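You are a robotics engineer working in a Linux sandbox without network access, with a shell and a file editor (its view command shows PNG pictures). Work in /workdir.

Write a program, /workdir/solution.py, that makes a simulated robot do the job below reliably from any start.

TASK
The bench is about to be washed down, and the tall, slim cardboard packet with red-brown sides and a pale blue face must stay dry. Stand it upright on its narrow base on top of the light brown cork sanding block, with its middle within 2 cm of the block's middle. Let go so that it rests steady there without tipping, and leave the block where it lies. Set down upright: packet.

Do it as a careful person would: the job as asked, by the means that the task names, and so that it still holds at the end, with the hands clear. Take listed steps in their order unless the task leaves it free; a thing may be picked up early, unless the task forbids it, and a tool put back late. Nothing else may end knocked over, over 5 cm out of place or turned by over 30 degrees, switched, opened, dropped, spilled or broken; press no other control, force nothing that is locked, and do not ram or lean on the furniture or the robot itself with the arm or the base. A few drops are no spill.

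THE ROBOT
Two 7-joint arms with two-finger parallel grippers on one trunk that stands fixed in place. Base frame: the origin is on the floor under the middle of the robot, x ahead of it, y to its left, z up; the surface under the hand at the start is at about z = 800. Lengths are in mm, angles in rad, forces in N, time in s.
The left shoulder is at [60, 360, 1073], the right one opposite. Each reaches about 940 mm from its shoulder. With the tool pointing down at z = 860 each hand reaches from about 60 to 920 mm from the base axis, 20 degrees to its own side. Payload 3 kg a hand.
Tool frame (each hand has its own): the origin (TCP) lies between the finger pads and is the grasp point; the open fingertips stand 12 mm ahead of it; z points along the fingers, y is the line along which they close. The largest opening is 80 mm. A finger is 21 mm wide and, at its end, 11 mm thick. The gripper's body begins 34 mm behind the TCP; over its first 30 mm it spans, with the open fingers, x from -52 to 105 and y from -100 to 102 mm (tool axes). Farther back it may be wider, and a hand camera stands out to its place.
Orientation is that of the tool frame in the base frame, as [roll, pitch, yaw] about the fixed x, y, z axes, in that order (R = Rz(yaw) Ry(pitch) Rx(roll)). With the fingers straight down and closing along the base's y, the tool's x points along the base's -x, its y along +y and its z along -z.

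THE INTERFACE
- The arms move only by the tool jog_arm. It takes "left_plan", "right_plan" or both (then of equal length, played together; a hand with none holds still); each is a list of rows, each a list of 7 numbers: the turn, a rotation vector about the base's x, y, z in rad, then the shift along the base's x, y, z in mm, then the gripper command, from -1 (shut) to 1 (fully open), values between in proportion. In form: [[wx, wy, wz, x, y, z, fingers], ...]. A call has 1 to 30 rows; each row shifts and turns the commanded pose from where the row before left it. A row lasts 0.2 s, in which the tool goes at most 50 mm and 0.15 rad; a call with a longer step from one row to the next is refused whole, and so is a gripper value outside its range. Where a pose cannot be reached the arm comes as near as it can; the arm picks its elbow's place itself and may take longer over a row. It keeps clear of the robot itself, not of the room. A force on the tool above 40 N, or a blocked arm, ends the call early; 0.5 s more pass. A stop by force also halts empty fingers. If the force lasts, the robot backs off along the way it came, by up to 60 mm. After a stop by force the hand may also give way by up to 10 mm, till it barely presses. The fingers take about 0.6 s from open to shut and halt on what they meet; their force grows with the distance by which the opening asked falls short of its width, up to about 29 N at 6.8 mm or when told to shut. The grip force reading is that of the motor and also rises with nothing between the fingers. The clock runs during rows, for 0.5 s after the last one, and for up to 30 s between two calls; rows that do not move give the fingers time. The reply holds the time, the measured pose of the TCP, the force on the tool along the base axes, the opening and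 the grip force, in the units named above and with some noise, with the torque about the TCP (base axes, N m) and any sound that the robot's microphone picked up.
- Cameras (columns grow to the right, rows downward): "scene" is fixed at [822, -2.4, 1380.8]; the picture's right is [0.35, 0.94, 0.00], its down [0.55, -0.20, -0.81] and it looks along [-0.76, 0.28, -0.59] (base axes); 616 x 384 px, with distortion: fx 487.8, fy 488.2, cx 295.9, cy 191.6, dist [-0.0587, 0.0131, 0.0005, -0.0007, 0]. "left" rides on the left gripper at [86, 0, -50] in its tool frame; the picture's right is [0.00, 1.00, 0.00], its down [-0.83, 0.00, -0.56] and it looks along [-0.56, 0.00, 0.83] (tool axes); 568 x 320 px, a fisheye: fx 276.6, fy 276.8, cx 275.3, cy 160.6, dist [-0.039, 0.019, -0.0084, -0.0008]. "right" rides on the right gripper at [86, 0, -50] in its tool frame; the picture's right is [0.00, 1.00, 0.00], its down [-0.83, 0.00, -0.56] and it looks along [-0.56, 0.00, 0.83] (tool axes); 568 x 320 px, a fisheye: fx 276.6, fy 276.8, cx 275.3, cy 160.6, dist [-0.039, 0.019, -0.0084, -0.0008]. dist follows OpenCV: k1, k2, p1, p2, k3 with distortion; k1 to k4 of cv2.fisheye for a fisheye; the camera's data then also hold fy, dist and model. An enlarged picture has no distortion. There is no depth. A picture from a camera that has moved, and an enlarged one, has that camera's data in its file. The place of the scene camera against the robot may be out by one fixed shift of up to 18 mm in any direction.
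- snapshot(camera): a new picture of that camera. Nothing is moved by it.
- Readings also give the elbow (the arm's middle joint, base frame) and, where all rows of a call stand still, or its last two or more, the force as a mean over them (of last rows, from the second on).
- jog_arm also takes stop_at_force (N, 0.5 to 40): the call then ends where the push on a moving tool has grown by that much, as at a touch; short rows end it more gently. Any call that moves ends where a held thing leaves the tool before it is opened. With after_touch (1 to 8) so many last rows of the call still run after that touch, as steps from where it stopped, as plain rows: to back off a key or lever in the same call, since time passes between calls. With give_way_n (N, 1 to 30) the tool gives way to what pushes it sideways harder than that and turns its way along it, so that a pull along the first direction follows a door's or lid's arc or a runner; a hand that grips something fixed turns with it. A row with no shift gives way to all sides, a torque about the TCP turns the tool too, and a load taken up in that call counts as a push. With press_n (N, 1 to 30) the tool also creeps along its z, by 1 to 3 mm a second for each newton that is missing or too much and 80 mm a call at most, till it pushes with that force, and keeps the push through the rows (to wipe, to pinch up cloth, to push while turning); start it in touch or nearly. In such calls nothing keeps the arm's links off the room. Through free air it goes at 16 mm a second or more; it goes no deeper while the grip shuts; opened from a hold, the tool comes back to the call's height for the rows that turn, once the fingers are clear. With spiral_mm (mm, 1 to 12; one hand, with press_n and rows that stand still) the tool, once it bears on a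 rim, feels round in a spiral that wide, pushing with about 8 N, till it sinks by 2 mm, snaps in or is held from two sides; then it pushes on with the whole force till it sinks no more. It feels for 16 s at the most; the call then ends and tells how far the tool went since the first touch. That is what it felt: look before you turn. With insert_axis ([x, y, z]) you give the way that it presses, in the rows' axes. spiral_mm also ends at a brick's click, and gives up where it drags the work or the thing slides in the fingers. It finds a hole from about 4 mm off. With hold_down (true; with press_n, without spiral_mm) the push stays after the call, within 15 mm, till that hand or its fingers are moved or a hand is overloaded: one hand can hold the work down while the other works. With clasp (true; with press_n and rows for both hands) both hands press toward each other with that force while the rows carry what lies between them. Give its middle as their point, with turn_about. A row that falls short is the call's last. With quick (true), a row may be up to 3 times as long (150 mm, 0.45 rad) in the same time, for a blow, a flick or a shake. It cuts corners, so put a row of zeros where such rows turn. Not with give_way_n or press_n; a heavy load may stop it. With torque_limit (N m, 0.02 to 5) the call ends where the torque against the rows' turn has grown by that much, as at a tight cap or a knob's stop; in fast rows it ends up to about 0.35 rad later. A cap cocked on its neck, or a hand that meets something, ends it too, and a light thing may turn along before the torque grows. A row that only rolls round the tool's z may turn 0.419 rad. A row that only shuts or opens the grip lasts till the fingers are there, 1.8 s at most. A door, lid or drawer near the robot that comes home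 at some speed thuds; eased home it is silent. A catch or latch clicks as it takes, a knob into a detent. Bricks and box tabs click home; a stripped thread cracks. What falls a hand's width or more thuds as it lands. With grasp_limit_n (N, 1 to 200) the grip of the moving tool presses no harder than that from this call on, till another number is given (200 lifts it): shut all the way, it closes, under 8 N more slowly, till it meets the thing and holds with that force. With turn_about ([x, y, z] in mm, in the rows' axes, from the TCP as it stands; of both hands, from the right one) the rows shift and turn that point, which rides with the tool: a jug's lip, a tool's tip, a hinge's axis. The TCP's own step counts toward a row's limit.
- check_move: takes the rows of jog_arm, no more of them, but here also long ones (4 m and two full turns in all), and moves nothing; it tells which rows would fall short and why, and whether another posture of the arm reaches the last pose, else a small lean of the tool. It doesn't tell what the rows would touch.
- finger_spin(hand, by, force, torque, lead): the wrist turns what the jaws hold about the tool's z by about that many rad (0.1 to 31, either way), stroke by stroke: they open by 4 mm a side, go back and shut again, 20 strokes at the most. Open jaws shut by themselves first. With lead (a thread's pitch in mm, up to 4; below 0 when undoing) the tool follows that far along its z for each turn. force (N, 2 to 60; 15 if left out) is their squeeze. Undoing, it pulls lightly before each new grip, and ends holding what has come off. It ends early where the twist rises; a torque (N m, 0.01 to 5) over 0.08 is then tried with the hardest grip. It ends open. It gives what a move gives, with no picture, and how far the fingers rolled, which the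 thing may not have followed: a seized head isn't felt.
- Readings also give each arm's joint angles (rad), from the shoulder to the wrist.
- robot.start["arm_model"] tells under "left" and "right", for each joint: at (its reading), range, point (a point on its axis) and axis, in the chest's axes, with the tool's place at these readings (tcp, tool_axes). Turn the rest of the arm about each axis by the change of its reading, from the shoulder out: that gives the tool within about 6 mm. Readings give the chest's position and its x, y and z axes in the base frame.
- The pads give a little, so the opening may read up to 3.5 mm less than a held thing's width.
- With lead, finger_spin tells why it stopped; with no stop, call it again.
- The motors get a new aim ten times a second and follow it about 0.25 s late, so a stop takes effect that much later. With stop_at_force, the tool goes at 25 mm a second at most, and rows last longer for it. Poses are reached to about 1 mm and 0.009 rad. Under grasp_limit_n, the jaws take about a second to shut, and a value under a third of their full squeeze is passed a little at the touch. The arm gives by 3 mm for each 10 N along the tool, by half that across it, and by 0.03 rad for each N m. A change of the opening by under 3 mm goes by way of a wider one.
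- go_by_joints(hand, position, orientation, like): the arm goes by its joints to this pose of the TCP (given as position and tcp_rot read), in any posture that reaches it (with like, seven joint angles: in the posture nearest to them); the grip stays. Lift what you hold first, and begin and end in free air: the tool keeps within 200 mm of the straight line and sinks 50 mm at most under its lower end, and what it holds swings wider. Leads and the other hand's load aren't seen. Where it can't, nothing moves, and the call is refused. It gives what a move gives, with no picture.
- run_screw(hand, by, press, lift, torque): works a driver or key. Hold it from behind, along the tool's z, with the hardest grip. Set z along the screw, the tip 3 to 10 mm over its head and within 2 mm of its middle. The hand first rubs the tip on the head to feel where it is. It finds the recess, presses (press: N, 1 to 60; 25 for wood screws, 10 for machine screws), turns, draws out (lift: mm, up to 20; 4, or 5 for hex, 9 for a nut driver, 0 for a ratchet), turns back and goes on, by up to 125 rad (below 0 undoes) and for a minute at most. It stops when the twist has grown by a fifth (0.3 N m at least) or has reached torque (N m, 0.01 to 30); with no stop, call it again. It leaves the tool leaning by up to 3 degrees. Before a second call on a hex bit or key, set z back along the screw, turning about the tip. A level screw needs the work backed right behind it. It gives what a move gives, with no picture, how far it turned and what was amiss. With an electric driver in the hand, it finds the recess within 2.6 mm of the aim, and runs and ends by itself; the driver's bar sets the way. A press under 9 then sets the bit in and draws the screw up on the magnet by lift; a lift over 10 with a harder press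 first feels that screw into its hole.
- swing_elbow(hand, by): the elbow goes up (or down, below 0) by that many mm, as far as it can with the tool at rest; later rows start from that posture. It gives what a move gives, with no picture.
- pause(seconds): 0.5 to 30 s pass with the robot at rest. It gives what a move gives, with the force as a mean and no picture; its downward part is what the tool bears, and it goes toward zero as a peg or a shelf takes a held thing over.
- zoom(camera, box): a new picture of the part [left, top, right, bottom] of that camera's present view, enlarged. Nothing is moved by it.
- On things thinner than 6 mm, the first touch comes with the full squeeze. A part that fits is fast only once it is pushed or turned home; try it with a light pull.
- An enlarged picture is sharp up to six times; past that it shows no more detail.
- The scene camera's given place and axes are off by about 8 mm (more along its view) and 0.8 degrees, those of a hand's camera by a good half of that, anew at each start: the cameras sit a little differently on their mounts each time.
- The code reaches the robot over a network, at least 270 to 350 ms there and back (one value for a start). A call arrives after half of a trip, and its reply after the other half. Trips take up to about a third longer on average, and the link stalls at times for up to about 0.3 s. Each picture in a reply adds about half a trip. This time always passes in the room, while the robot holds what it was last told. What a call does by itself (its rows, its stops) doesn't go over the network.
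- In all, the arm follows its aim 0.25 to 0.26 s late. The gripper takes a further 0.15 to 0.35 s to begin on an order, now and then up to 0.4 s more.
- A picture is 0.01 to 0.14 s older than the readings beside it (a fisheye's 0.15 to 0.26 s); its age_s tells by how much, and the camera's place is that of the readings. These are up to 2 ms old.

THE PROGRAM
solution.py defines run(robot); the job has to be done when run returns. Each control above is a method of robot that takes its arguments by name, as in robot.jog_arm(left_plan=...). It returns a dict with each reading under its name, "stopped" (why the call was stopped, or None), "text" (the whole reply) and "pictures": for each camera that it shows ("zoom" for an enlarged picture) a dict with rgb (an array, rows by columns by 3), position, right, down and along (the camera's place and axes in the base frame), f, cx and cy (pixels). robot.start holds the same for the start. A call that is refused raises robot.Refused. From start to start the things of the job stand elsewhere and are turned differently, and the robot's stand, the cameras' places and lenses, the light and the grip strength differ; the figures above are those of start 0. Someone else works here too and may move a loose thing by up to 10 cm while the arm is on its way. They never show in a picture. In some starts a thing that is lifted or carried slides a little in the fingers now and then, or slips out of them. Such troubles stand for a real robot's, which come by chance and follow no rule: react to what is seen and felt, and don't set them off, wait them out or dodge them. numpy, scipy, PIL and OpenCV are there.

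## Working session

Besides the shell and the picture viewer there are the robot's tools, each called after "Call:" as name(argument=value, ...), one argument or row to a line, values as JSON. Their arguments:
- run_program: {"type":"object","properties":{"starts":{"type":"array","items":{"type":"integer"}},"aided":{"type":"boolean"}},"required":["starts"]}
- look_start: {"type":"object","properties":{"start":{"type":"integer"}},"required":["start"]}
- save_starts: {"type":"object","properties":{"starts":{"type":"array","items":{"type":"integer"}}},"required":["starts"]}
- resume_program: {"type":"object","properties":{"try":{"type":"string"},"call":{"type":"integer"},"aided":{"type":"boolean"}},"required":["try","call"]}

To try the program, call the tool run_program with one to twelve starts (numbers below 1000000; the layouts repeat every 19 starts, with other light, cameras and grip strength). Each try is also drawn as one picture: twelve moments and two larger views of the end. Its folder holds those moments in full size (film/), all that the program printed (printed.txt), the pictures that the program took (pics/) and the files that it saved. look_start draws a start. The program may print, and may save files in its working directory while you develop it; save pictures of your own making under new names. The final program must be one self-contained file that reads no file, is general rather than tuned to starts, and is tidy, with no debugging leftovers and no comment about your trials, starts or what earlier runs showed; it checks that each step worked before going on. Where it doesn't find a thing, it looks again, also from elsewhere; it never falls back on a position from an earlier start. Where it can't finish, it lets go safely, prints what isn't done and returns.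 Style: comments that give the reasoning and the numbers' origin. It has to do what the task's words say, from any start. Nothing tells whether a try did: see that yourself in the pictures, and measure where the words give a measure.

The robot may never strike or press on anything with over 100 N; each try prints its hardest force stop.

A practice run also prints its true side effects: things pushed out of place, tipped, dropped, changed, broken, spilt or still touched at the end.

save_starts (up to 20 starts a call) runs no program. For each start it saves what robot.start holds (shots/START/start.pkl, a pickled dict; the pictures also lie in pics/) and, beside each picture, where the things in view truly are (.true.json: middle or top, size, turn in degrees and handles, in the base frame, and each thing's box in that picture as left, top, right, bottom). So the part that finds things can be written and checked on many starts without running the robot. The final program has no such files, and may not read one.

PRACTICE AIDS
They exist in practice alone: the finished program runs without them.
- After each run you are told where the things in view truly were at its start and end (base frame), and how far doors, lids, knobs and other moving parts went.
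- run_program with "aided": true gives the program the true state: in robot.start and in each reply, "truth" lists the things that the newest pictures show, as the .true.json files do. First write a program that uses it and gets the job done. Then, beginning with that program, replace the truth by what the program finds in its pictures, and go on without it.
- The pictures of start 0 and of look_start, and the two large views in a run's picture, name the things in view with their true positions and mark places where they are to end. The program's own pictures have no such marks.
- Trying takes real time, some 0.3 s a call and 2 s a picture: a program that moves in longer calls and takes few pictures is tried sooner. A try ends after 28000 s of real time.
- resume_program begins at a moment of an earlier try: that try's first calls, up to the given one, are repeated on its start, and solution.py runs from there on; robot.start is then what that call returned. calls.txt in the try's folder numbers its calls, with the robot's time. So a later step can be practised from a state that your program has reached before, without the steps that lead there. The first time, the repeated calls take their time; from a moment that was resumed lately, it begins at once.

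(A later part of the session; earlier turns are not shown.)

Call:
run_program(
  starts=[3,4,5,6,7,8],
  aided=true,
)

```text
start 3: the program ran to its end; ended at 38 s after 23 calls; force stops 0; side effects: none; picture: runs/003_start3/film.png
truly, at the start (base frame, mm): lawn feed packet middle [415.0, 90.0, 931.0], turned -90.0 degrees; sanding block middle [448.0, -260.0, 815.0], turned -94.0 degrees; measuring tape middle [745.0, 49.0, 817.0], slid to 50.0 (shut 0.0, open 50.0); measuring tape hook middle [720.0, -9.0, 817.0], slid to 50.0 (shut 0.0, open 50.0); measuring tape middle [763.0, 96.0, 817.0], slid to 50.0 (shut 0.0, open 50.0); measuring tape middle [781.0, 143.0, 817.0], slid to 50.0 (shut 0.0, open 50.0); measuring tape middle [799.0, 189.0, 817.0], slid to 44.0 (shut 0.0, open 50.0); tape measure middle [842.0, 227.0, 817.0], turned -111.0 degrees
truly, at the end (base frame, mm): lawn feed packet middle [448.0, -260.0, 961.0], turned -94.0 degrees; sanding block middle [448.0, -260.0, 815.0], turned -94.0 degrees
truly, parts that move: measuring tape slides from 0 (shut) to 50 (open) mm: 50 at the start, 44 to 50 on the way, 50 at the end; measuring tape hook slides from 0 (shut) to 50 (open) mm: 50 at the start, 50 to 50 on the way, 50 at the end; spray bottle trigger turns from 0 (shut) to 20 (open) degrees: -0 at the start, -0 to -0 on the way, -0 at the end
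94.0 tcp [414.1, 90.4, 1120.8] err [-0.9  0.4  0.8] fz -0.1 w 80.1 rel [ -0.  -1. 190.]
down 17.1  P [415.0, 90.0, 931.0] -90.0 0 B [448.0, -260.0, 815.0] -94.0 tcp [413.8, 88.8, 1036.6] err [-1.2 -1.2  0.6] fz -0.6 w 80.1 rel [ -1.  -1. 106.]
snap None  P [415.0, 90.0, 931.0] -90.0 0 B [448.0, -260.0, 815.0] -94.0 tcp [413.8, 88.8, 1036.6] err [-1.2 -1.2  0.6] fz -0.6 w 80.1 rel [ -1.  -1. 106.]
grip 19.5  P [414.0, 90.0, 931.0] -90.0 0 B [448.0, -260.0, 815.0] -94.0 tcp [414.1, 88.8, 1036.9] err [-0.9 -1.2  0.9] fz 0.5 w 39.8 rel [ -1.   0. 106.]
lift 21.7  P [416.0, 91.0, 985.0] -90.0 0 B [448.0, -260.0, 815.0] -94.0 tcp [415.4, 90.0, 1090.7] err [ 0.4  0.  -0.3] fz -5.1 w 39.8 rel [ -1.  -0. 106.]
snap None  P [416.0, 91.0, 985.0] -90.0 0 B [448.0, -260.0, 815.0] -94.0 tcp [415.4, 90.0, 1090.7] err [ 0.4  0.  -0.3] fz -5.1 w 39.8 rel [ -1.  -0. 106.]
carry 27.3  P [448.0, -259.0, 982.0] -94.0 0 B [448.0, -260.0, 815.0] -94.0 tcp [448.0, -259.8, 1091.4] err [0.  0.2 0.4] fz -4.0 w 39.8 rel [ -1.  -0. 109.]
snap None  P [448.0, -259.0, 982.0] -94.0 0 B [448.0, -260.0, 815.0] -94.0 tcp [448.0, -259.8, 1091.4] err [0.  0.2 0.4] fz -4.0 w 39.8 rel [ -1.  -0. 109.]
snap None  P [448.0, -259.0, 982.0] -94.0 0 B [448.0, -260.0, 815.0] -94.0 tcp [448.0, -259.8, 1091.4] err [0.  0.2 0.4] fz -4.0 w 39.8 rel [ -1.  -0. 109.]
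snap None  P [448.0, -259.0, 982.0] -94.0 0 B [448.0, -260.0, 815.0] -94.0 tcp [448.0, -259.8, 1091.4] err [0.  0.2 0.4] fz -4.0 w 39.8 rel [ -1.  -0. 109.]
lower 32.1 stopped in row 11 (right hand): the force on the tool changed by as mu P [448.0, -260.0, 961.0] -94.0 0 B [448.0, -260.0, 815.0] -94.0 tcp [448.1, -260.6, 1070.2] err [0. 0. 0.] fz -2.1 w 39.9 rel [ -1.  -0. 109.]
snap None  P [448.0, -260.0, 961.0] -94.0 0 B [448.0, -260.0, 815.0] -94.0 tcp [448.1, -260.6, 1070.2] err [0. 0. 0.] fz -2.1 w 39.9 rel [ -1.  -0. 109.]
grip 34.5  P [448.0, -260.0, 961.0] -94.0 0 B [448.0, -260.0, 815.0] -94.0 tcp [448.1, -260.6, 1070.2] err [0. 0. 0.] fz -0.1 w 79.9 rel [ -1.  -0. 109.]
away 36.7  P [448.0, -260.0, 961.0] -94.0 0 B [448.0, -260.0, 815.0] -94.0 tcp [448.5, -258.5, 1150.1] err [0.5 1.5 0.1] fz -0.3 w 79.9 rel [  2.   0. 189.]
snap None  P [448.0, -260.0, 961.0] -94.0 0 B [448.0, -260.0, 815.0] -94.0 tcp [448.5, -258.5, 1150.1] err [0.5 1.5 0.1] fz -0.3 w 79.9 rel [  2.   0. 189.]
snap None  P [448.0, -260.0, 961.0] -94.0 0 B [448.0, -260.0, 815.0] -94.0 tcp [448.5, -258.5, 1150.1] err [0.5 1.5 0.1] fz -0.3 w 79.9 rel [  2.   0. 189.]

start 4: the program ran to its end; ended at 61 s after 36 calls; force stops 0; side effects: sanding block was pushed out of place; picture: runs/003_start4/film.png
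truly, at the start (base frame, mm): lawn feed packet middle [517.0, 143.0, 931.0], turned 71.0 degrees; sanding block middle [396.0, -67.0, 815.0], turned 156.0 degrees; eraser middle [623.0, 425.0, 806.0], turned -155.0 degrees; pencil middle [698.0, 475.0, 804.0], turned 172.0 degrees; sponge middle [503.0, 540.0, 816.0]; paint brush middle [673.0, 540.0, 808.0], turned 4.0 degrees; measuring tape middle [799.0, 189.0, 817.0], slid to 44.0 (shut 0.0, open 50.0); tape measure middle [842.0, 226.0, 817.0], turned -111.0 degrees; measuring tape middle [781.0, 142.0, 817.0], slid to 50.0 (shut 0.0, open 50.0); measuring tape hook middle [720.0, -9.0, 817.0], slid to 50.0 (shut 0.0, open 50.0); beeswax block middle [613.0, 625.0, 811.0], turned -168.0 degrees; measuring tape middle [763.0, 96.0, 817.0], slid to 50.0 (shut 0.0, open 50.0)
truly, at the end (base frame, mm): lawn feed packet middle [353.0, -164.0, 931.0], turned 156.0 degrees; sanding block middle [332.0, -211.0, 815.0], turned 156.0 degrees
truly, parts that move: measuring tape slides from 0 (shut) to 50 (open) mm: 44 at the start, 0 to 50 on the way, 0 at the end; measuring tape hook slides from 0 (shut) to 50 (open) mm: 50 at the start, 50 to 50 on the way, 50 at the end; tape release button slides from 0 (shut) to 3 (open) mm: -0 at the start, -0 to -0 on the way, -0 at the end
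1035.5] err [ 1.  -0.1 -0.5] fz -0.2 w 80.0 rel [ -0.  -1. 105.]
grip 39.8  P [517.0, 142.0, 931.0] 71.0 0 B [396.0, -67.0, 815.0] 156.0 tcp [517.9, 141.9, 1035.6] err [ 0.9 -0.1 -0.4] fz 0.4 w 39.7 rel [ -0.  -1. 105.]
lift 42.1  P [517.0, 144.0, 952.0] 71.0 0 B [396.0, -67.0, 815.0] 156.0 tcp [517.9, 142.5, 1089.0] err [ 0.9  0.5 -2. ] fz -5.1 w 39.8 rel [  1.  -1. 137.]
snap None  P [517.0, 144.0, 952.0] 71.0 0 B [396.0, -67.0, 815.0] 156.0 tcp [517.9, 142.5, 1089.0] err [ 0.9  0.5 -2. ] fz -5.1 w 39.8 rel [  1.  -1. 137.]
carry 46.6  P [396.0, -66.0, 954.0] 156.0 0 B [375.0, -116.0, 815.0] 156.0 tcp [397.3, -66.2, 1091.0] err [1.3 0.8 0. ] fz -4.2 w 39.8 rel [  1.  -1. 137.]
carry 48.7  P [375.0, -115.0, 953.0] 156.0 0 B [354.0, -163.0, 815.0] 156.0 tcp [376.0, -115.2, 1090.2] err [ 1.   0.8 -0.8] fz -3.9 w 39.8 rel [  1.  -0. 137.]
carry 50.8  P [353.0, -164.0, 954.0] 156.0 0 B [332.0, -211.0, 815.0] 156.0 tcp [354.9, -164.1, 1090.5] err [ 0.9 -1.1 -0.5] fz -5.6 w 39.8 rel [  2.  -1. 137.]
snap None  P [353.0, -164.0, 954.0] 156.0 0 B [332.0, -211.0, 815.0] 156.0 tcp [354.9, -164.1, 1090.5] err [ 0.9 -1.1 -0.5] fz -5.6 w 39.8 rel [  2.  -1. 137.]
snap None  P [353.0, -164.0, 954.0] 156.0 0 B [332.0, -211.0, 815.0] 156.0 tcp [354.9, -164.1, 1090.5] err [ 0.9 -1.1 -0.5] fz -5.6 w 39.8 rel [  2.  -1. 137.]
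snap None  P [353.0, -164.0, 954.0] 156.0 0 B [332.0, -211.0, 815.0] 156.0 tcp [354.9, -164.1, 1090.5] err [ 0.9 -1.1 -0.5] fz -5.6 w 39.8 rel [  2.  -1. 137.]
lower 55.4 stopped in row 11 (left hand): the force on the tool changed by as muc P [353.0, -163.0, 931.0] 156.0 0 B [332.0, -211.0, 815.0] 156.0 tcp [354.4, -163.2, 1067.7] err [0. 0. 0.] fz -2.9 w 39.8 rel [  1.  -1. 137.]
snap None  P [353.0, -163.0, 931.0] 156.0 0 B [332.0, -211.0, 815.0] 156.0 tcp [354.4, -163.2, 1067.7] err [0. 0. 0.] fz -2.9 w 39.8 rel [  1.  -1. 137.]
grip 57.9  P [353.0, -164.0, 931.0] 156.0 0 B [332.0, -211.0, 815.0] 156.0 tcp [354.4, -163.2, 1067.7] err [0. 0. 0.] fz -0.4 w 79.9 rel [  1.  -2. 137.]
away 60.3  P [353.0, -164.0, 931.0] 156.0 0 B [332.0, -211.0, 815.0] 156.0 tcp [354.5, -163.3, 1149.2] err [ 0.5 -0.3 -0.8] fz 0.4 w 79.9 rel [  2.  -2. 218.]
snap None  P [353.0, -164.0, 931.0] 156.0 0 B [332.0, -211.0, 815.0] 156.0 tcp [354.5, -163.3, 1149.2] err [ 0.5 -0.3 -0.8] fz 0.4 w 79.9 rel [  2.  -2. 218.]
snap None  P [353.0, -164.0, 931.0] 156.0 0 B [332.0, -211.0, 815.0] 156.0 tcp [354.5, -163.3, 1149.2] err [ 0.5 -0.3 -0.8] fz 0.4 w 79.9 rel [  2.  -2. 218.]

start 5: the program ran to its end; ended at 34 s after 23 calls; force stops 0; side effects: none; picture: runs/003_start5/film.png
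truly, at the start (base frame, mm): lawn feed packet middle [316.0, 153.0, 931.0], turned 149.0 degrees; sanding block middle [379.0, -40.0, 815.0], turned -101.0 degrees; sponge middle [550.0, 459.0, 816.0]; eraser middle [670.0, 344.0, 806.0], turned -155.0 degrees; spray bottle trigger middle [533.0, 670.0, 1025.0], turned to -0.0 degrees (shut 0.0, open 20.0); spray bottle middle [540.0, 633.0, 935.0], turned -80.0 degrees; pencil middle [745.0, 394.0, 804.0], turned 172.0 degrees; paint brush middle [720.0, 459.0, 808.0], turned 4.0 degrees; beeswax block middle [660.0, 544.0, 811.0], turned -168.0 degrees; measuring tape hook middle [670.0, -59.0, 817.0], slid to 50.0 (shut 0.0, open 50.0); measuring tape middle [695.0, -1.0, 817.0], slid to 50.0 (shut 0.0, open 50.0); measuring tape middle [749.0, 139.0, 817.0], slid to 44.0 (shut 0.0, open 50.0); glue bottle middle [640.0, 654.0, 887.0], turned -170.0 degrees; tape measure middle [792.0, 177.0, 817.0], turned -111.0 degrees; measuring tape middle [731.0, 93.0, 817.0], slid to 50.0 (shut 0.0, open 50.0); measuring tape middle [713.0, 46.0, 817.0], slid to 50.0 (shut 0.0, open 50.0)
truly, at the end (base frame, mm): lawn feed packet middle [378.0, -41.0, 961.0], turned 79.0 degrees; sanding block middle [379.0, -40.0, 815.0], turned -102.0 degrees; measuring tape hook middle [670.0, -59.0, 817.0], slid to 50.0 (shut 0.0, open 50.0)
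truly, parts that move: spray bottle trigger turns from 0 (shut) to 20 (open) degrees: -0 at the start, -0 to -0 on the way, -0 at the end; measuring tape hook slides from 0 (shut) to 50 (open) mm: 50 at the start, 50 to 50 on the way, 50 at the end; measuring tape slides from 0 (shut) to 50 (open) mm: 50 at the start, 44 to 50 on the way, 50 at the end
.0 tcp [316.4, 153.9, 1121.8] err [0.4 0.9 1.8] fz -0.4 w 79.8 rel [ -0.  -1. 191.]
down 14.9  P [316.0, 153.0, 931.0] 149.0 0 B [379.0, -40.0, 815.0] -101.0 tcp [315.4, 153.1, 1035.8] err [-0.6  0.1 -0.2] fz -0.8 w 79.8 rel [ -1.   0. 105.]
snap None  P [316.0, 153.0, 931.0] 149.0 0 B [379.0, -40.0, 815.0] -101.0 tcp [315.4, 153.1, 1035.8] err [-0.6  0.1 -0.2] fz -0.8 w 79.8 rel [ -1.   0. 105.]
grip 17.2  P [316.0, 153.0, 931.0] 149.0 0 B [379.0, -40.0, 815.0] -101.0 tcp [315.5, 153.2, 1036.0] err [-0.5  0.2  0. ] fz -0.4 w 40.0 rel [ -1.   0. 105.]
lift 19.5  P [317.0, 153.0, 985.0] 149.0 0 B [379.0, -40.0, 815.0] -101.0 tcp [316.5, 153.6, 1090.4] err [ 0.5  0.6 -0.6] fz -4.6 w 40.0 rel [ -1.  -0. 105.]
snap None  P [317.0, 153.0, 985.0] 149.0 0 B [379.0, -40.0, 815.0] -101.0 tcp [316.5, 153.6, 1090.4] err [ 0.5  0.6 -0.6] fz -4.6 w 40.0 rel [ -1.  -0. 105.]
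carry 23.6  P [379.0, -40.0, 985.0] 79.0 0 B [379.0, -40.0, 815.0] -101.0 tcp [378.9, -39.6, 1090.0] err [-0.1  0.4 -1. ] fz -4.2 w 40.0 rel [  0.   1. 105.]
snap None  P [379.0, -40.0, 985.0] 79.0 0 B [379.0, -40.0, 815.0] -101.0 tcp [378.9, -39.6, 1090.0] err [-0.1  0.4 -1. ] fz -4.2 w 40.0 rel [  0.   1. 105.]
snap None  P [379.0, -40.0, 985.0] 79.0 0 B [379.0, -40.0, 815.0] -101.0 tcp [378.9, -39.6, 1090.0] err [-0.1  0.4 -1. ] fz -4.2 w 40.0 rel [  0.   1. 105.]
snap None  P [379.0, -40.0, 985.0] 79.0 0 B [379.0, -40.0, 815.0] -101.0 tcp [378.9, -39.6, 1090.0] err [-0.1  0.4 -1. ] fz -4.2 w 40.0 rel [  0.   1. 105.]
lower 28.5 stopped in row 12 (left hand): the force on the tool changed by as muc P [379.0, -41.0, 961.0] 79.0 0 B [379.0, -40.0, 815.0] -102.0 tcp [379.0, -39.9, 1066.2] err [0. 0. 0.] fz -4.3 w 40.0 rel [ -1.   1. 105.]
snap None  P [379.0, -41.0, 961.0] 79.0 0 B [379.0, -40.0, 815.0] -102.0 tcp [379.0, -39.9, 1066.2] err [0. 0. 0.] fz -4.3 w 40.0 rel [ -1.   1. 105.]
grip 30.6  P [378.0, -41.0, 961.0] 79.0 0 B [379.0, -40.0, 815.0] -102.0 tcp [379.0, -40.0, 1066.3] err [ 0.  -0.1  0.1] fz 0.4 w 80.1 rel [ -1.  -0. 105.]
away 33.0  P [378.0, -41.0, 961.0] 79.0 0 B [379.0, -40.0, 815.0] -102.0 tcp [378.3, -39.9, 1150.0] err [-0.7  0.1  0. ] fz 0.7 w 80.1 rel [ -2.  -0. 189.]
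snap None  P [378.0, -41.0, 961.0] 79.0 0 B [379.0, -40.0, 815.0] -102.0 tcp [378.3, -39.9, 1150.0] err [-0.7  0.1  0. ] fz 0.7 w 80.1 rel [ -2.  -0. 189.]
snap None  P [378.0, -41.0, 961.0] 79.0 0 B [379.0, -40.0, 815.0] -102.0 tcp [378.3, -39.9, 1150.0] err [-0.7  0.1  0. ] fz 0.7 w 80.1 rel [ -2.  -0. 189.]

start 6: the program ran to its end; ended at 70 s after 45 calls; force stops 0; side effects: none; picture: runs/003_start6/film.png
truly, at the start (base frame, mm): lawn feed packet middle [384.0, 225.0, 931.0], turned -9.0 degrees; sanding block middle [468.0, -263.0, 815.0], turned -119.0 degrees; twisted wire middle [900.0, -195.0, 840.0]; measuring tape middle [781.0, 142.0, 817.0], slid to 50.0 (shut 0.0, open 50.0); measuring tape middle [763.0, 96.0, 817.0], slid to 50.0 (shut 0.0, open 50.0); measuring tape middle [799.0, 189.0, 817.0], slid to 44.0 (shut 0.0, open 50.0); measuring tape hook middle [720.0, -9.0, 817.0], slid to 50.0 (shut 0.0, open 50.0); measuring tape middle [745.0, 49.0, 817.0], slid to 50.0 (shut 0.0, open 50.0); tape measure middle [842.0, 226.0, 817.0], turned -111.0 degrees; eraser middle [630.0, 425.0, 806.0], turned -155.0 degrees
truly, at the end (base frame, mm): lawn feed packet middle [467.0, -263.0, 961.0], turned 61.0 degrees; sanding block middle [468.0, -263.0, 815.0], turned -119.0 degrees; spray bottle trigger middle [495.0, 751.0, 1025.0], turned to -0.0 degrees (shut 0.0, open 20.0); spray bottle middle [501.0, 715.0, 935.0], turned -80.0 degrees
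truly, parts that move: measuring tape slides from 0 (shut) to 50 (open) mm: 50 at the start, 44 to 50 on the way, 50 at the end; measuring tape hook slides from 0 (shut) to 50 (open) mm: 50 at the start, 50 to 50 on the way, 50 at the end; spray bottle trigger turns from 0 (shut) to 20 (open) degrees: -0 at the start, -0 to -0 on the way, -0 at the end
1119.9] err [-0.5  1.4 -0.1] fz -0.6 w 79.6 rel [  0.  -2. 189.]
down 49.9  P [421.0, 17.0, 931.0] 21.0 0 B [468.0, -263.0, 815.0] -119.0 tcp [421.4, 17.9, 1035.1] err [ 0.4  0.9 -0.9] fz 0.5 w 79.6 rel [  1.  -1. 104.]
snap None  P [421.0, 17.0, 931.0] 21.0 0 B [468.0, -263.0, 815.0] -119.0 tcp [421.4, 17.9, 1035.1] err [ 0.4  0.9 -0.9] fz 0.5 w 79.6 rel [  1.  -1. 104.]
grip 52.3  P [421.0, 17.0, 931.0] 21.0 0 B [468.0, -263.0, 815.0] -119.0 tcp [421.4, 17.7, 1035.2] err [ 0.4  0.7 -0.8] fz -0.1 w 39.8 rel [  1.  -0. 104.]
lift 54.6  P [420.0, 18.0, 986.0] 21.0 0 B [468.0, -263.0, 815.0] -119.0 tcp [420.8, 17.8, 1090.0] err [-0.2  0.8 -1. ] fz -4.8 w 39.8 rel [  1.   1. 104.]
snap None  P [420.0, 18.0, 986.0] 21.0 0 B [468.0, -263.0, 815.0] -119.0 tcp [420.8, 17.8, 1090.0] err [-0.2  0.8 -1. ] fz -4.8 w 39.8 rel [  1.   1. 104.]
carry 59.5  P [467.0, -264.0, 981.0] 61.0 0 B [468.0, -263.0, 815.0] -119.0 tcp [467.9, -262.7, 1089.9] err [-0.1  0.3 -1.1] fz -4.2 w 39.8 rel [  2.  -0. 109.]
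snap None  P [467.0, -263.0, 981.0] 61.0 0 B [468.0, -263.0, 815.0] -119.0 tcp [467.9, -262.7, 1089.9] err [-0.1  0.3 -1.1] fz -4.2 w 39.8 rel [  1.   0. 109.]
snap None  P [467.0, -263.0, 981.0] 61.0 0 B [468.0, -263.0, 815.0] -119.0 tcp [467.9, -262.7, 1089.9] err [-0.1  0.3 -1.1] fz -4.2 w 39.8 rel [  1.   0. 109.]
snap None  P [467.0, -263.0, 981.0] 61.0 0 B [468.0, -263.0, 815.0] -119.0 tcp [467.9, -262.7, 1089.9] err [-0.1  0.3 -1.1] fz -4.2 w 39.8 rel [  1.   0. 109.]
lower 63.9 stopped in row 10 (right hand): the force on the tool changed by as mu P [467.0, -263.0, 961.0] 61.0 0 B [468.0, -263.0, 815.0] -119.0 tcp [467.9, -262.6, 1069.7] err [0. 0. 0.] fz -2.6 w 39.8 rel [  1.   0. 109.]
snap None  P [467.0, -263.0, 961.0] 61.0 0 B [468.0, -263.0, 815.0] -119.0 tcp [467.9, -262.6, 1069.7] err [0. 0. 0.] fz -2.6 w 39.8 rel [  1.   0. 109.]
grip 66.0  P [467.0, -263.0, 961.0] 61.0 0 B [468.0, -263.0, 815.0] -119.0 tcp [468.0, -262.6, 1069.7] err [0.1 0.  0. ] fz -1.3 w 80.2 rel [  1.   0. 109.]
away 68.4  P [467.0, -263.0, 961.0] 61.0 0 B [468.0, -263.0, 815.0] -119.0 tcp [467.8, -263.2, 1149.7] err [-0.2 -0.2 -0.3] fz -0.3 w 80.2 rel [  1.   2. 189.]
snap None  P [467.0, -263.0, 961.0] 61.0 0 B [468.0, -263.0, 815.0] -119.0 tcp [467.8, -263.2, 1149.7] err [-0.2 -0.2 -0.3] fz -0.3 w 80.2 rel [  1.   2. 189.]
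snap None  P [467.0, -263.0, 961.0] 61.0 0 B [468.0, -263.0, 815.0] -119.0 tcp [467.8, -263.2, 1149.7] err [-0.2 -0.2 -0.3] fz -0.3 w 80.2 rel [  1.   2. 189.]

start 7: the program ran to its end; ended at 56 s after 36 calls; force stops 0; side effects: sanding block was pushed out of place; picture: runs/003_start7/film.png
truly, at the start (base frame, mm): lawn feed packet middle [416.0, 218.0, 931.0], turned -94.0 degrees; sanding block middle [455.0, -192.0, 815.0], turned -148.0 degrees; eraser middle [671.0, 375.0, 806.0], turned -155.0 degrees; measuring tape middle [799.0, 139.0, 817.0], slid to 44.0 (shut 0.0, open 50.0); pencil middle [746.0, 425.0, 804.0], turned 172.0 degrees; sponge middle [551.0, 490.0, 816.0]; measuring tape middle [781.0, 92.0, 817.0], slid to 50.0 (shut 0.0, open 50.0); tape measure middle [842.0, 176.0, 817.0], turned -111.0 degrees; paint brush middle [721.0, 490.0, 808.0], turned 4.0 degrees; measuring tape middle [763.0, 46.0, 817.0], slid to 50.0 (shut 0.0, open 50.0); tape release button middle [869.0, 153.0, 817.0], slid to -0.0 (shut 0.0, open 3.0); measuring tape middle [745.0, -1.0, 817.0], slid to 50.0 (shut 0.0, open 50.0); measuring tape hook middle [720.0, -59.0, 817.0], slid to 50.0 (shut 0.0, open 50.0); beeswax block middle [661.0, 575.0, 811.0], turned -168.0 degrees; seam roller middle [949.0, 230.0, 812.0], turned 148.0 degrees; twisted wire middle [900.0, -245.0, 840.0]
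truly, at the end (base frame, mm): lawn feed packet middle [486.0, -286.0, 931.0], turned 32.0 degrees; sanding block middle [511.0, -332.0, 815.0], turned -148.0 degrees; measuring tape hook middle [720.0, -59.0, 817.0], slid to 50.0 (shut 0.0, open 50.0)
truly, parts that move: measuring tape slides from 0 (shut) to 50 (open) mm: 44 at the start, 44 to 50 on the way, 50 at the end; tape release button slides from 0 (shut) to 3 (open) mm: -0 at the start, -0 to -0 on the way, -0 at the end; measuring tape hook slides from 0 (shut) to 50 (open) mm: 50 at the start, 50 to 50 on the way, 50 at the end
 -0.1 w 79.7 rel [ -0.  -1. 105.]
grip 36.5  P [440.0, -25.0, 931.0] -18.0 0 B [455.0, -192.0, 815.0] -148.0 tcp [439.9, -25.3, 1036.3] err [-0.1  0.7  0.3] fz 0.5 w 39.9 rel [ -0.  -0. 105.]
lift 38.7  P [438.0, -23.0, 958.0] -18.0 1 B [455.0, -192.0, 815.0] -148.0 tcp [439.7, -24.7, 1090.8] err [-0.3  1.3 -0.2] fz -4.9 w 39.5 rel [  2.   1. 133.]
snap None  P [438.0, -23.0, 958.0] -18.0 1 B [455.0, -192.0, 815.0] -148.0 tcp [439.7, -24.7, 1090.8] err [-0.3  1.3 -0.2] fz -4.9 w 39.5 rel [  2.   1. 133.]
carry 42.3  P [453.0, -191.0, 954.0] 32.0 0 B [470.0, -240.0, 815.0] -148.0 tcp [455.2, -190.5, 1090.1] err [ 0.2  1.5 -0.9] fz -4.6 w 39.5 rel [  2.   1. 136.]
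carry 44.3  P [468.0, -240.0, 955.0] 32.0 0 B [488.0, -287.0, 815.0] -148.0 tcp [470.3, -239.4, 1090.9] err [ 0.3  0.6 -0.1] fz -5.0 w 39.5 rel [  2.   0. 136.]
carry 47.0  P [486.0, -286.0, 954.0] 32.0 0 B [510.0, -331.0, 815.0] -148.0 tcp [487.0, -284.5, 1089.9] err [-1.   2.5 -1.1] fz -5.3 w 39.5 rel [  2.   0. 136.]
snap None  P [486.0, -286.0, 954.0] 32.0 0 B [510.0, -331.0, 815.0] -148.0 tcp [487.0, -284.5, 1089.9] err [-1.   2.5 -1.1] fz -5.3 w 39.5 rel [  2.   0. 136.]
snap None  P [486.0, -286.0, 954.0] 32.0 0 B [510.0, -331.0, 815.0] -148.0 tcp [487.0, -284.5, 1089.9] err [-1.   2.5 -1.1] fz -5.3 w 39.5 rel [  2.   0. 136.]
snap None  P [486.0, -286.0, 954.0] 32.0 0 B [510.0, -331.0, 815.0] -148.0 tcp [487.0, -284.5, 1089.9] err [-1.   2.5 -1.1] fz -5.3 w 39.5 rel [  2.   0. 136.]
lower 51.5 stopped in row 12 (left hand): the force on the tool changed by as muc P [486.0, -285.0, 931.0] 32.0 0 B [511.0, -332.0, 815.0] -148.0 tcp [487.0, -284.4, 1066.9] err [0. 0. 0.] fz -2.8 w 39.5 rel [  2.   1. 136.]
snap None  P [486.0, -285.0, 931.0] 32.0 0 B [511.0, -332.0, 815.0] -148.0 tcp [487.0, -284.4, 1066.9] err [0. 0. 0.] fz -2.8 w 39.5 rel [  2.   1. 136.]
grip 53.6  P [486.0, -286.0, 931.0] 32.0 0 B [511.0, -332.0, 815.0] -148.0 tcp [487.1, -284.5, 1067.0] err [ 0.1 -0.1  0.1] fz 0.2 w 79.7 rel [  2.   0. 136.]
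away 55.0  P [486.0, -286.0, 931.0] 32.0 0 B [511.0, -332.0, 815.0] -148.0 tcp [486.8, -284.3, 1091.6] err [ -1.2   2.7 -58.4] fz -0.4 w 79.7 rel [  2.   0. 161.]
snap None  P [486.0, -286.0, 931.0] 32.0 0 B [511.0, -332.0, 815.0] -148.0 tcp [486.8, -284.3, 1091.6] err [ -1.2   2.7 -58.4] fz -0.4 w 79.7 rel [  2.   0. 161.]
snap None  P [486.0, -286.0, 931.0] 32.0 0 B [511.0, -332.0, 815.0] -148.0 tcp [486.8, -284.3, 1091.6] err [ -1.2   2.7 -58.4] fz -0.4 w 79.7 rel [  2.   0. 161.]

start 8: the program ran to its end; ended at 38 s after 23 calls; force stops 0; side effects: none; picture: runs/003_start8/film.png
truly, at the start (base frame, mm): lawn feed packet middle [351.0, 92.0, 931.0], turned -24.0 degrees; sanding block middle [415.0, -193.0, 815.0], turned 119.0 degrees; measuring tape middle [813.0, 146.0, 817.0], slid to 50.0 (shut 0.0, open 50.0); measuring tape middle [831.0, 192.0, 817.0], slid to 50.0 (shut 0.0, open 50.0); measuring tape middle [795.0, 99.0, 817.0], slid to 50.0 (shut 0.0, open 50.0); measuring tape middle [849.0, 239.0, 817.0], slid to 44.0 (shut 0.0, open 50.0); measuring tape hook middle [770.0, 41.0, 817.0], slid to 50.0 (shut 0.0, open 50.0); tape measure middle [892.0, 276.0, 817.0], turned -111.0 degrees
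truly, at the end (base frame, mm): lawn feed packet middle [416.0, -192.0, 961.0], turned -61.0 degrees; sanding block middle [415.0, -193.0, 815.0], turned 119.0 degrees; spray bottle trigger middle [547.0, 801.0, 1025.0], turned to -0.0 degrees (shut 0.0, open 20.0)
truly, parts that move: measuring tape slides from 0 (shut) to 50 (open) mm: 50 at the start, 44 to 50 on the way, 44 at the end; measuring tape hook slides from 0 (shut) to 50 (open) mm: 50 at the start, 50 to 50 on the way, 50 at the end; spray bottle trigger turns from 0 (shut) to 20 (open) degrees: -0 at the start, -0 to -0 on the way, -0 at the end
 1118.4] err [ 1.7  2.7 -1.6] fz -0.9 w 80.1 rel [  0.  -3. 187.]
down 16.9  P [351.0, 92.0, 931.0] -24.0 0 B [415.0, -193.0, 815.0] 119.0 tcp [351.6, 92.3, 1034.7] err [ 0.6  0.3 -1.3] fz 0.4 w 80.1 rel [  0.  -1. 104.]
snap None  P [351.0, 92.0, 931.0] -24.0 0 B [415.0, -193.0, 815.0] 119.0 tcp [351.6, 92.3, 1034.7] err [ 0.6  0.3 -1.3] fz 0.4 w 80.1 rel [  0.  -1. 104.]
grip 19.7  P [351.0, 92.0, 931.0] -24.0 0 B [415.0, -193.0, 815.0] 119.0 tcp [351.7, 92.1, 1034.8] err [ 0.7  0.1 -1.2] fz -0.3 w 40.0 rel [  1.  -1. 104.]
lift 21.9  P [351.0, 94.0, 986.0] -24.0 0 B [415.0, -193.0, 815.0] 119.0 tcp [351.4, 93.3, 1089.7] err [ 0.4  1.3 -1.3] fz -5.7 w 39.9 rel [  1.   0. 104.]
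snap None  P [351.0, 94.0, 986.0] -24.0 0 B [415.0, -193.0, 815.0] 119.0 tcp [351.4, 93.3, 1089.7] err [ 0.4  1.3 -1.3] fz -5.7 w 39.9 rel [  1.   0. 104.]
carry 27.1  P [417.0, -192.0, 986.0] -61.0 0 B [415.0, -193.0, 815.0] 119.0 tcp [417.3, -192.6, 1090.4] err [ 2.3  0.4 -0.6] fz -5.2 w 39.9 rel [  0.   0. 104.]
snap None  P [417.0, -192.0, 987.0] -61.0 0 B [415.0, -193.0, 815.0] 119.0 tcp [417.3, -192.6, 1090.4] err [ 2.3  0.4 -0.6] fz -5.2 w 39.9 rel [  0.   0. 103.]
snap None  P [417.0, -192.0, 986.0] -61.0 0 B [415.0, -193.0, 815.0] 119.0 tcp [417.3, -192.6, 1090.4] err [ 2.3  0.4 -0.6] fz -5.2 w 39.9 rel [  0.   0. 104.]
snap None  P [417.0, -192.0, 986.0] -61.0 0 B [415.0, -193.0, 815.0] 119.0 tcp [417.3, -192.6, 1090.4] err [ 2.3  0.4 -0.6] fz -5.2 w 39.9 rel [  0.   0. 104.]
lower 32.1 stopped in row 12 (right hand): the force on the tool changed by as mu P [416.0, -192.0, 961.0] -61.0 0 B [415.0, -193.0, 815.0] 119.0 tcp [416.3, -192.7, 1064.9] err [0. 0. 0.] fz -3.2 w 39.9 rel [  1.   0. 104.]
snap None  P [416.0, -192.0, 961.0] -61.0 0 B [415.0, -193.0, 815.0] 119.0 tcp [416.3, -192.7, 1064.9] err [0. 0. 0.] fz -3.2 w 39.9 rel [  1.   0. 104.]
grip 34.4  P [416.0, -192.0, 961.0] -61.0 0 B [415.0, -193.0, 815.0] 119.0 tcp [416.3, -192.7, 1065.0] err [0.  0.  0.1] fz 0.6 w 80.3 rel [  1.   0. 104.]
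away 36.9  P [416.0, -192.0, 961.0] -61.0 0 B [415.0, -193.0, 815.0] 119.0 tcp [413.7, -191.2, 1149.9] err [-1.3  1.8 -0.1] fz -0.4 w 80.3 rel [ -2.   2. 189.]
snap None  P [416.0, -192.0, 961.0] -61.0 0 B [415.0, -193.0, 815.0] 119.0 tcp [413.7, -191.2, 1149.9] err [-1.3  1.8 -0.1] fz -0.4 w 80.3 rel [ -2.   2. 189.]
snap None  P [416.0, -192.0, 961.0] -61.0 0 B [415.0, -193.0, 815.0] 119.0 tcp [413.7, -191.2, 1149.9] err [-1.3  1.8 -0.1] fz -0.4 w 80.3 rel [ -2.   2. 189.]
```

```bash
cd /workdir; for s in 4 7 6; do echo == $s; grep -v '^snap' runs/003_start$s/printed.txt | sed -E 's/stopped in row//; s/\.0([],])/\1/g; s/err \[[^]]*\]//' | cut -c1-210 | sed -n '5,15p'; done; grep away runs/003_start7/printed.txt; tail -5 runs/003_start7/calls.txt; ls runs/003_start7
```

```text
== 4
above 13.8  P [517, 143, 931] 71.0 0 B [396, -67, 815] 156.0 tcp [515.8, 142.5, 1118.8]  fz -0.7 w 80.3 rel [  1.   1. 188.]
down 16.8  P [517, 143, 931] 71.0 0 B [396, -67, 815] 156.0 tcp [516.4, 143.8, 1035.2]  fz -0.8 w 80.3 rel [ -0.   1. 104.]
grip 19.7  P [517, 143, 931] 71.0 0 B [396, -67, 815] 156.0 tcp [516.7, 143.7, 1035.3]  fz -0.4 w 39.6 rel [ -0.   0. 104.]
lift 22.8  7 (left hand): the held thing left the tool; the comman P [517, 142, 931] 71.0 0 B [396, -67, 815] 156.0 tcp [515.8, 142.9, 1091.7]  fz -0.4 w 0.0 rel [  0.   1. 161.]
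carry 27.4  P [517, 142, 931] 71.0 0 B [396, -67, 815] 156.0 tcp [395.9, -66.2, 1092.1]  fz -0.3 w 0.0 rel [-27. 239. 161.]
lost 29.4  P [517, 142, 931] 71.0 0 B [396, -67, 815] 156.0 tcp [397, -66.3, 1200.2]  fz -0.2 w 80.0 rel [-26. 239. 269.]
above 34.4  P [517, 142, 931] 71.0 0 B [396, -67, 815] 156.0 tcp [518.7, 142.9, 1117]  fz -0.4 w 80.0 rel [ -2.  -1. 186.]
down 37.4  P [517, 142, 931] 71.0 0 B [396, -67, 815] 156.0 tcp [518, 141.9, 1035.5]  fz -0.2 w 80.0 rel [ -0.  -1. 105.]
grip 39.8  P [517, 142, 931] 71.0 0 B [396, -67, 815] 156.0 tcp [517.9, 141.9, 1035.6]  fz 0.4 w 39.7 rel [ -0.  -1. 105.]
lift 42.1  P [517, 144, 952] 71.0 0 B [396, -67, 815] 156.0 tcp [517.9, 142.5, 1089]  fz -5.1 w 39.8 rel [  1.  -1. 137.]
carry 46.6  P [396, -66, 954] 156.0 0 B [375, -116, 815] 156.0 tcp [397.3, -66.2, 1091]  fz -4.2 w 39.8 rel [  1.  -1. 137.]
== 7
above 13.3  P [416, 218, 931] -94.0 0 B [455, -192, 815] -148.0 tcp [415.4, 219.7, 1120.4]  fz -0.4 w 80.1 rel [ -2.   1. 189.]
down 16.1  P [416, 218, 931] -94.0 0 B [455, -192, 815] -148.0 tcp [414.7, 218.7, 1036.1]  fz 0.7 w 80.1 rel [ -1.   1. 105.]
grip 18.4  P [415, 218, 931] -94.0 0 B [455, -192, 815] -148.0 tcp [414.9, 218.5, 1036.3]  fz 0.5 w 39.9 rel [ -1.   0. 105.]
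lift 20.6  P [416, 218, 986] -94.0 0 B [455, -192, 815] -148.0 tcp [415.8, 219.3, 1090.8]  fz -4.8 w 39.9 rel [ -1.   0. 105.]
carry 25.7  20 (left hand): the held thing left the tool; the comma P [440, -26, 931] -18.0 0 B [455, -192, 815] -148.0 tcp [448.1, -113.7, 1091.6]  fz -0.5 w 0.0 rel [ -5.  87. 161.]
lost 27.7  P [440, -26, 931] -18.0 0 B [455, -192, 815] -148.0 tcp [447.7, -112.2, 1199.9]  fz 0.0 w 79.7 rel [ -5.  85. 269.]
above 30.8  P [440, -26, 931] -18.0 0 B [455, -192, 815] -148.0 tcp [440.7, -25.2, 1120.2]  fz -0.1 w 79.7 rel [  0.  -2. 189.]
down 33.7  P [440, -26, 931] -18.0 0 B [455, -192, 815] -148.0 tcp [440, -25.1, 1036.1]  fz -0.1 w 79.7 rel [ -0.  -1. 105.]
grip 36.5  P [440, -25, 931] -18.0 0 B [455, -192, 815] -148.0 tcp [439.9, -25.3, 1036.3]  fz 0.5 w 39.9 rel [ -0.  -0. 105.]
lift 38.7  P [438, -23, 958] -18.0 1 B [455, -192, 815] -148.0 tcp [439.7, -24.7, 1090.8]  fz -4.9 w 39.5 rel [  2.   1. 133.]
carry 42.3  P [453, -191, 954] 32.0 0 B [470, -240, 815] -148.0 tcp [455.2, -190.5, 1090.1]  fz -4.6 w 39.5 rel [  2.   1. 136.]
== 6
above 13.4  P [384, 225, 931] -9.0 0 B [468, -263, 815] -119.0 tcp [384, 225.3, 1120.2]  fz 0.0 w 79.8 rel [ -0.   0. 189.]
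down 16.4  P [384, 225, 931] -9.0 0 B [468, -263, 815] -119.0 tcp [384.3, 225.6, 1036.2]  fz -0.5 w 79.8 rel [  0.  -0. 105.]
grip 19.2  P [384, 225, 931] -9.0 0 B [468, -263, 815] -119.0 tcp [384.3, 225.5, 1036.4]  fz 0.0 w 39.8 rel [  0.  -0. 105.]
lift 21.4  P [384, 225, 986] -9.0 0 B [468, -263, 815] -119.0 tcp [384.4, 225.1, 1091.2]  fz -6.0 w 39.8 rel [  0.   0. 105.]
carry 25.8  16 (right hand): the held thing left the tool; the comm P [414, 58, 931] 15.0 0 B [468, -263, 815] -119.0 tcp [427.8, -29.3, 1092.1]  fz -0.9 w 0.0 rel [-28.  84. 161.]
lost 27.9  P [414, 58, 931] 15.0 0 B [468, -263, 815] -119.0 tcp [428.1, -29.5, 1200.4]  fz -0.6 w 79.4 rel [-27.  83. 270.]
above 30.9  P [414, 58, 931] 15.0 0 B [468, -263, 815] -119.0 tcp [413.9, 58.9, 1119.7]  fz 0.4 w 79.4 rel [  1.  -1. 189.]
down 33.8  P [414, 58, 931] 15.0 0 B [468, -263, 815] -119.0 tcp [415, 59.1, 1036.3]  fz -0.7 w 79.4 rel [  1.  -1. 105.]
grip 36.6  P [414, 58, 931] 15.0 0 B [468, -263, 815] -119.0 tcp [414.7, 58.5, 1036.7]  fz -0.2 w 40.0 rel [  1.  -0. 106.]
lift 38.9  P [413, 58, 985] 15.0 0 B [468, -263, 815] -119.0 tcp [414.1, 58.8, 1090.8]  fz -5.1 w 40.0 rel [  1.  -0. 106.]
carry 41.9  9 (right hand): the held thing left the tool; the comma P [422, 18, 931] 21.0 1 B [468, -263, 815] -119.0 tcp [434.9, -66.6, 1091.8]  fz -0.1 w 0.0 rel [-35.  77. 161.]
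away 55.0  P [486.0, -286.0, 931.0] 32.0 0 B [511.0, -332.0, 815.0] -148.0 tcp [486.8, -284.3, 1091.6] err [ -1.2   2.7 -58.4] fz -0.4 w 79.7 rel [  2.   0. 161.]
32 51.8 s snapshot
33 53.6 s jog_arm
34 55.0 s jog_arm
35 55.3 s snapshot
36 55.7 s snapshot
calls.txt
data.pkl
film
film.png
pics
printed.txt
solution.py
```

```bash
cd /workdir; python3 -c "
import pickle
d=pickle.load(open('runs/003_start7/data.pkl','rb'))
for e in d[-2:]: print(e['tag'],{k:v for k,v in e['last'].items() if k!='arm_model'})
" | cut -c1-1500; grep -n 'away' runs/003_start*/printed.txt | cut -c1-60;  tail -8 runs/003_start7/printed.txt | cut -c1-50
```

```text
set {'stopped': None, 'text': 'taken', 't': 51.5, 'left_position': [487.0, -284.4, 1066.9], 'left_tcp_rot': [-3.134, 0.003, -2.581], 'left_force': [-0.5, -0.1, -2.8], 'left_torque': [-0.01, 0.05, -0.03], 'left_width': 39.5, 'left_gripper_force': 30.8, 'left_joint angles': [0.977, 0.876, 0.021, 0.747, -0.019, 1.511, 1.552], 'left_elbow': [226.9, 114.2, 1209.3], 'right_position': [339.5, -560.3, 1279.8], 'right_tcp_rot': [-3.14, -0.257, 3.142], 'right_force': [-1.2, -0.4, 0.0], 'right_torque': [0.02, -0.03, 0.0], 'right_width': 80.4, 'right_gripper_force': 0.0, 'right_joint angles': [-0.005, -0.536, -0.367, 1.981, -0.278, 1.906, -0.361], 'right_elbow': [-36.1, -390.6, 1385.3], 'chest position': [-0.1, -0.0, 1073.1], 'chest axes': [[1.0, 0.0, 0.0], [0.0, 1.0, 0.0], [0.0, 0.0, 1.0]], "left joints allow a turn about the tool's z of": [5.411, -0.524], "right joints allow a turn about the tool's z of": [2.618, -5.411], 'taken': '', 'left_mean force': [-0.08, -0.52, 0.09], 'right_mean force': [0.14, -0.04, -0.13], 'stopped in row 20 (left hand)': 'the held thing left the tool; the commanded pose is now the measured one', 'stopped in row 12 (left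 hand)': "the force on the tool changed by as much as was asked; the commanded pose now lies on the row's line, as far along as the tool got"}
end {'stopped': None, 'text': 'taken', 't': 55.0, 'left_position': [486.8, -284.3, 1091.6], 'left_tcp_rot': [-3.134, 0.003, -2.581], 'left_force': [0.2, -0.2, -0.4], 'left_torque': [0.01, 0.04, 0.0], 'left_width': 79.7, 'left_gripper_force': 0.0, 'left_joint angles': [0.976, 0.998, 0.038, 0.466, -0.035, 1.672, 1.553], 'left_elbow': [232.0, 99.8, 1175.1], 'right_position': [339.6, -560.4, 1279.7], 'right_tcp_rot': [-3.14, -0.257, 3.142], 'right_force': [-0.3, -0.1, -0.3], 'right_torque': [-0.02, -0.02, 0.0], 'right_width': 80.4, 'right_gripper_force': 0.0, 'right_joint angles': [-0.005, -0.536, -0.367, 1.981, -0.278, 1.906, -0.361], 'right_elbow': [-36.1, -390.6, 1385.3], 'chest position': [-0.0, -0.1, 1073.1], 'chest axes': [[1.0, 0.0, -0.0001], [0.0, 1.0, 0.0001], [0.0001, -0.0001, 1.0]], "left joints allow a turn about the tool's z of": [5.236, -0.524], "right joints allow a turn about the tool's z of": [2.618, -5.411], 'taken': '', 'left_mean force': [0.0, -0.16, -0.62], 'right_mean force': [0.17, 0.01, 0.17], 'stopped in row 20 (left hand)': 'the held thing left the tool; the commanded pose is now the measured one', 'stopped in row 12 (left hand)': "the force on the tool changed by as much as was asked; the commanded pose now lies on the row's line, as far along as the tool got", 'left hand out of reach, approached as far as the arm can': 'row 3 (row 3: the arm is stretched; short by 9.0 mm and 0.0 rad)'}
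runs/003_start3/printed.txt:22:away 36.7  P [448.0, -260.0, 
runs/003_start4/printed.txt:35:away 60.3  P [353.0, -164.0, 
runs/003_start5/printed.txt:22:away 33.0  P [378.0, -41.0, 9
runs/003_start6/printed.txt:44:away 68.4  P [467.0, -263.0, 
runs/003_start7/printed.txt:35:away 55.0  P [486.0, -286.0, 
runs/003_start8/printed.txt:22:away 36.9  P [416.0, -192.0, 
snap None  P [486.0, -286.0, 954.0] 32.0 0 B [510.
snap None  P [486.0, -286.0, 954.0] 32.0 0 B [510.
lower 51.5 stopped in row 12 (left hand): the forc
snap None  P [486.0, -285.0, 931.0] 32.0 0 B [511.
grip 53.6  P [486.0, -286.0, 931.0] 32.0 0 B [511.
away 55.0  P [486.0, -286.0, 931.0] 32.0 0 B [511.
snap None  P [486.0, -286.0, 931.0] 32.0 0 B [511.
snap None  P [486.0, -286.0, 931.0] 32.0 0 B [511.
```

View /workdir/runs/003_start7/film.png

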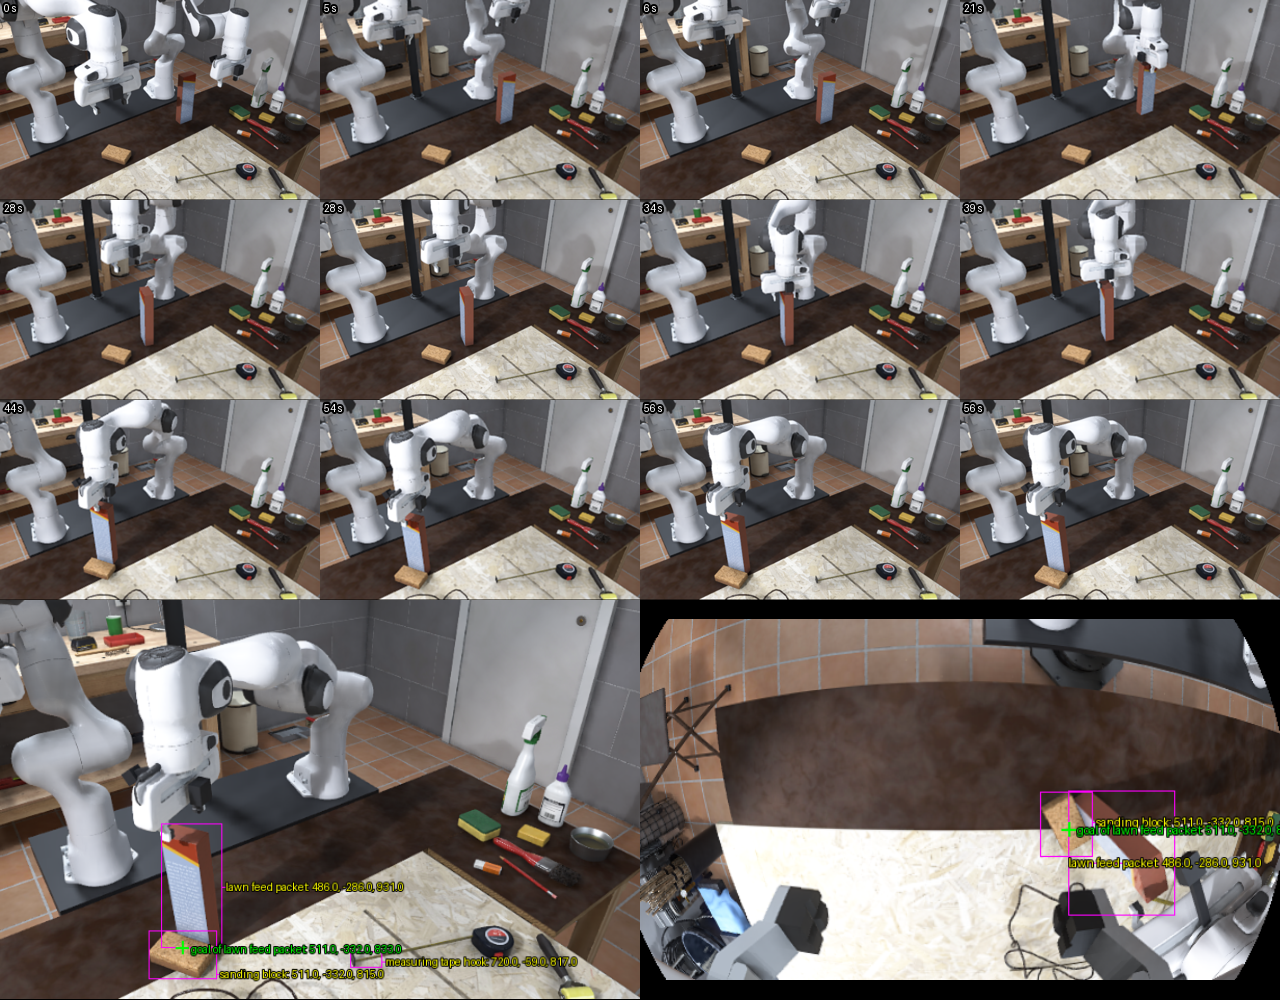

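```bash
cd /workdir; cat > show.py <<'E'
import pickle,cv2,numpy as np,sys
def mont(ims,cols,fn,w=568,h=320):
    ims=[cv2.resize(i,(w,h),interpolation=cv2.INTER_AREA) if i.shape[:2]!=(h,w) else i for i in ims]
    while len(ims)%cols: ims.append(ims[0]*0)
    cv2.imwrite(fn,np.vstack([np.hstack(ims[j:j+cols]) for j in range(0,len(ims),cols)])[:,:,::-1])
if __name__=='__main__':
    ims=[]
    for a in sys.argv[1:]:
        r,tags=a.split(':')
        for e in pickle.load(open(f'runs/{r}/data.pkl','rb')):
            for c,p in e['pics'].items():
                if e['tag'] in tags.split(',') and c!='scene':
                    im=p['rgb'].copy(); cv2.putText(im,f"{r[4:]} {e['tag']} {c}",(5,20),0,.6,(0,255,255),2); ims.append(im)
    mont(ims,3,'pics/show.png')
E
python3 show.py 003_start3:survey,above,down,lifted,over,end 003_start4:lifted,above
```

```text
(no output)
```

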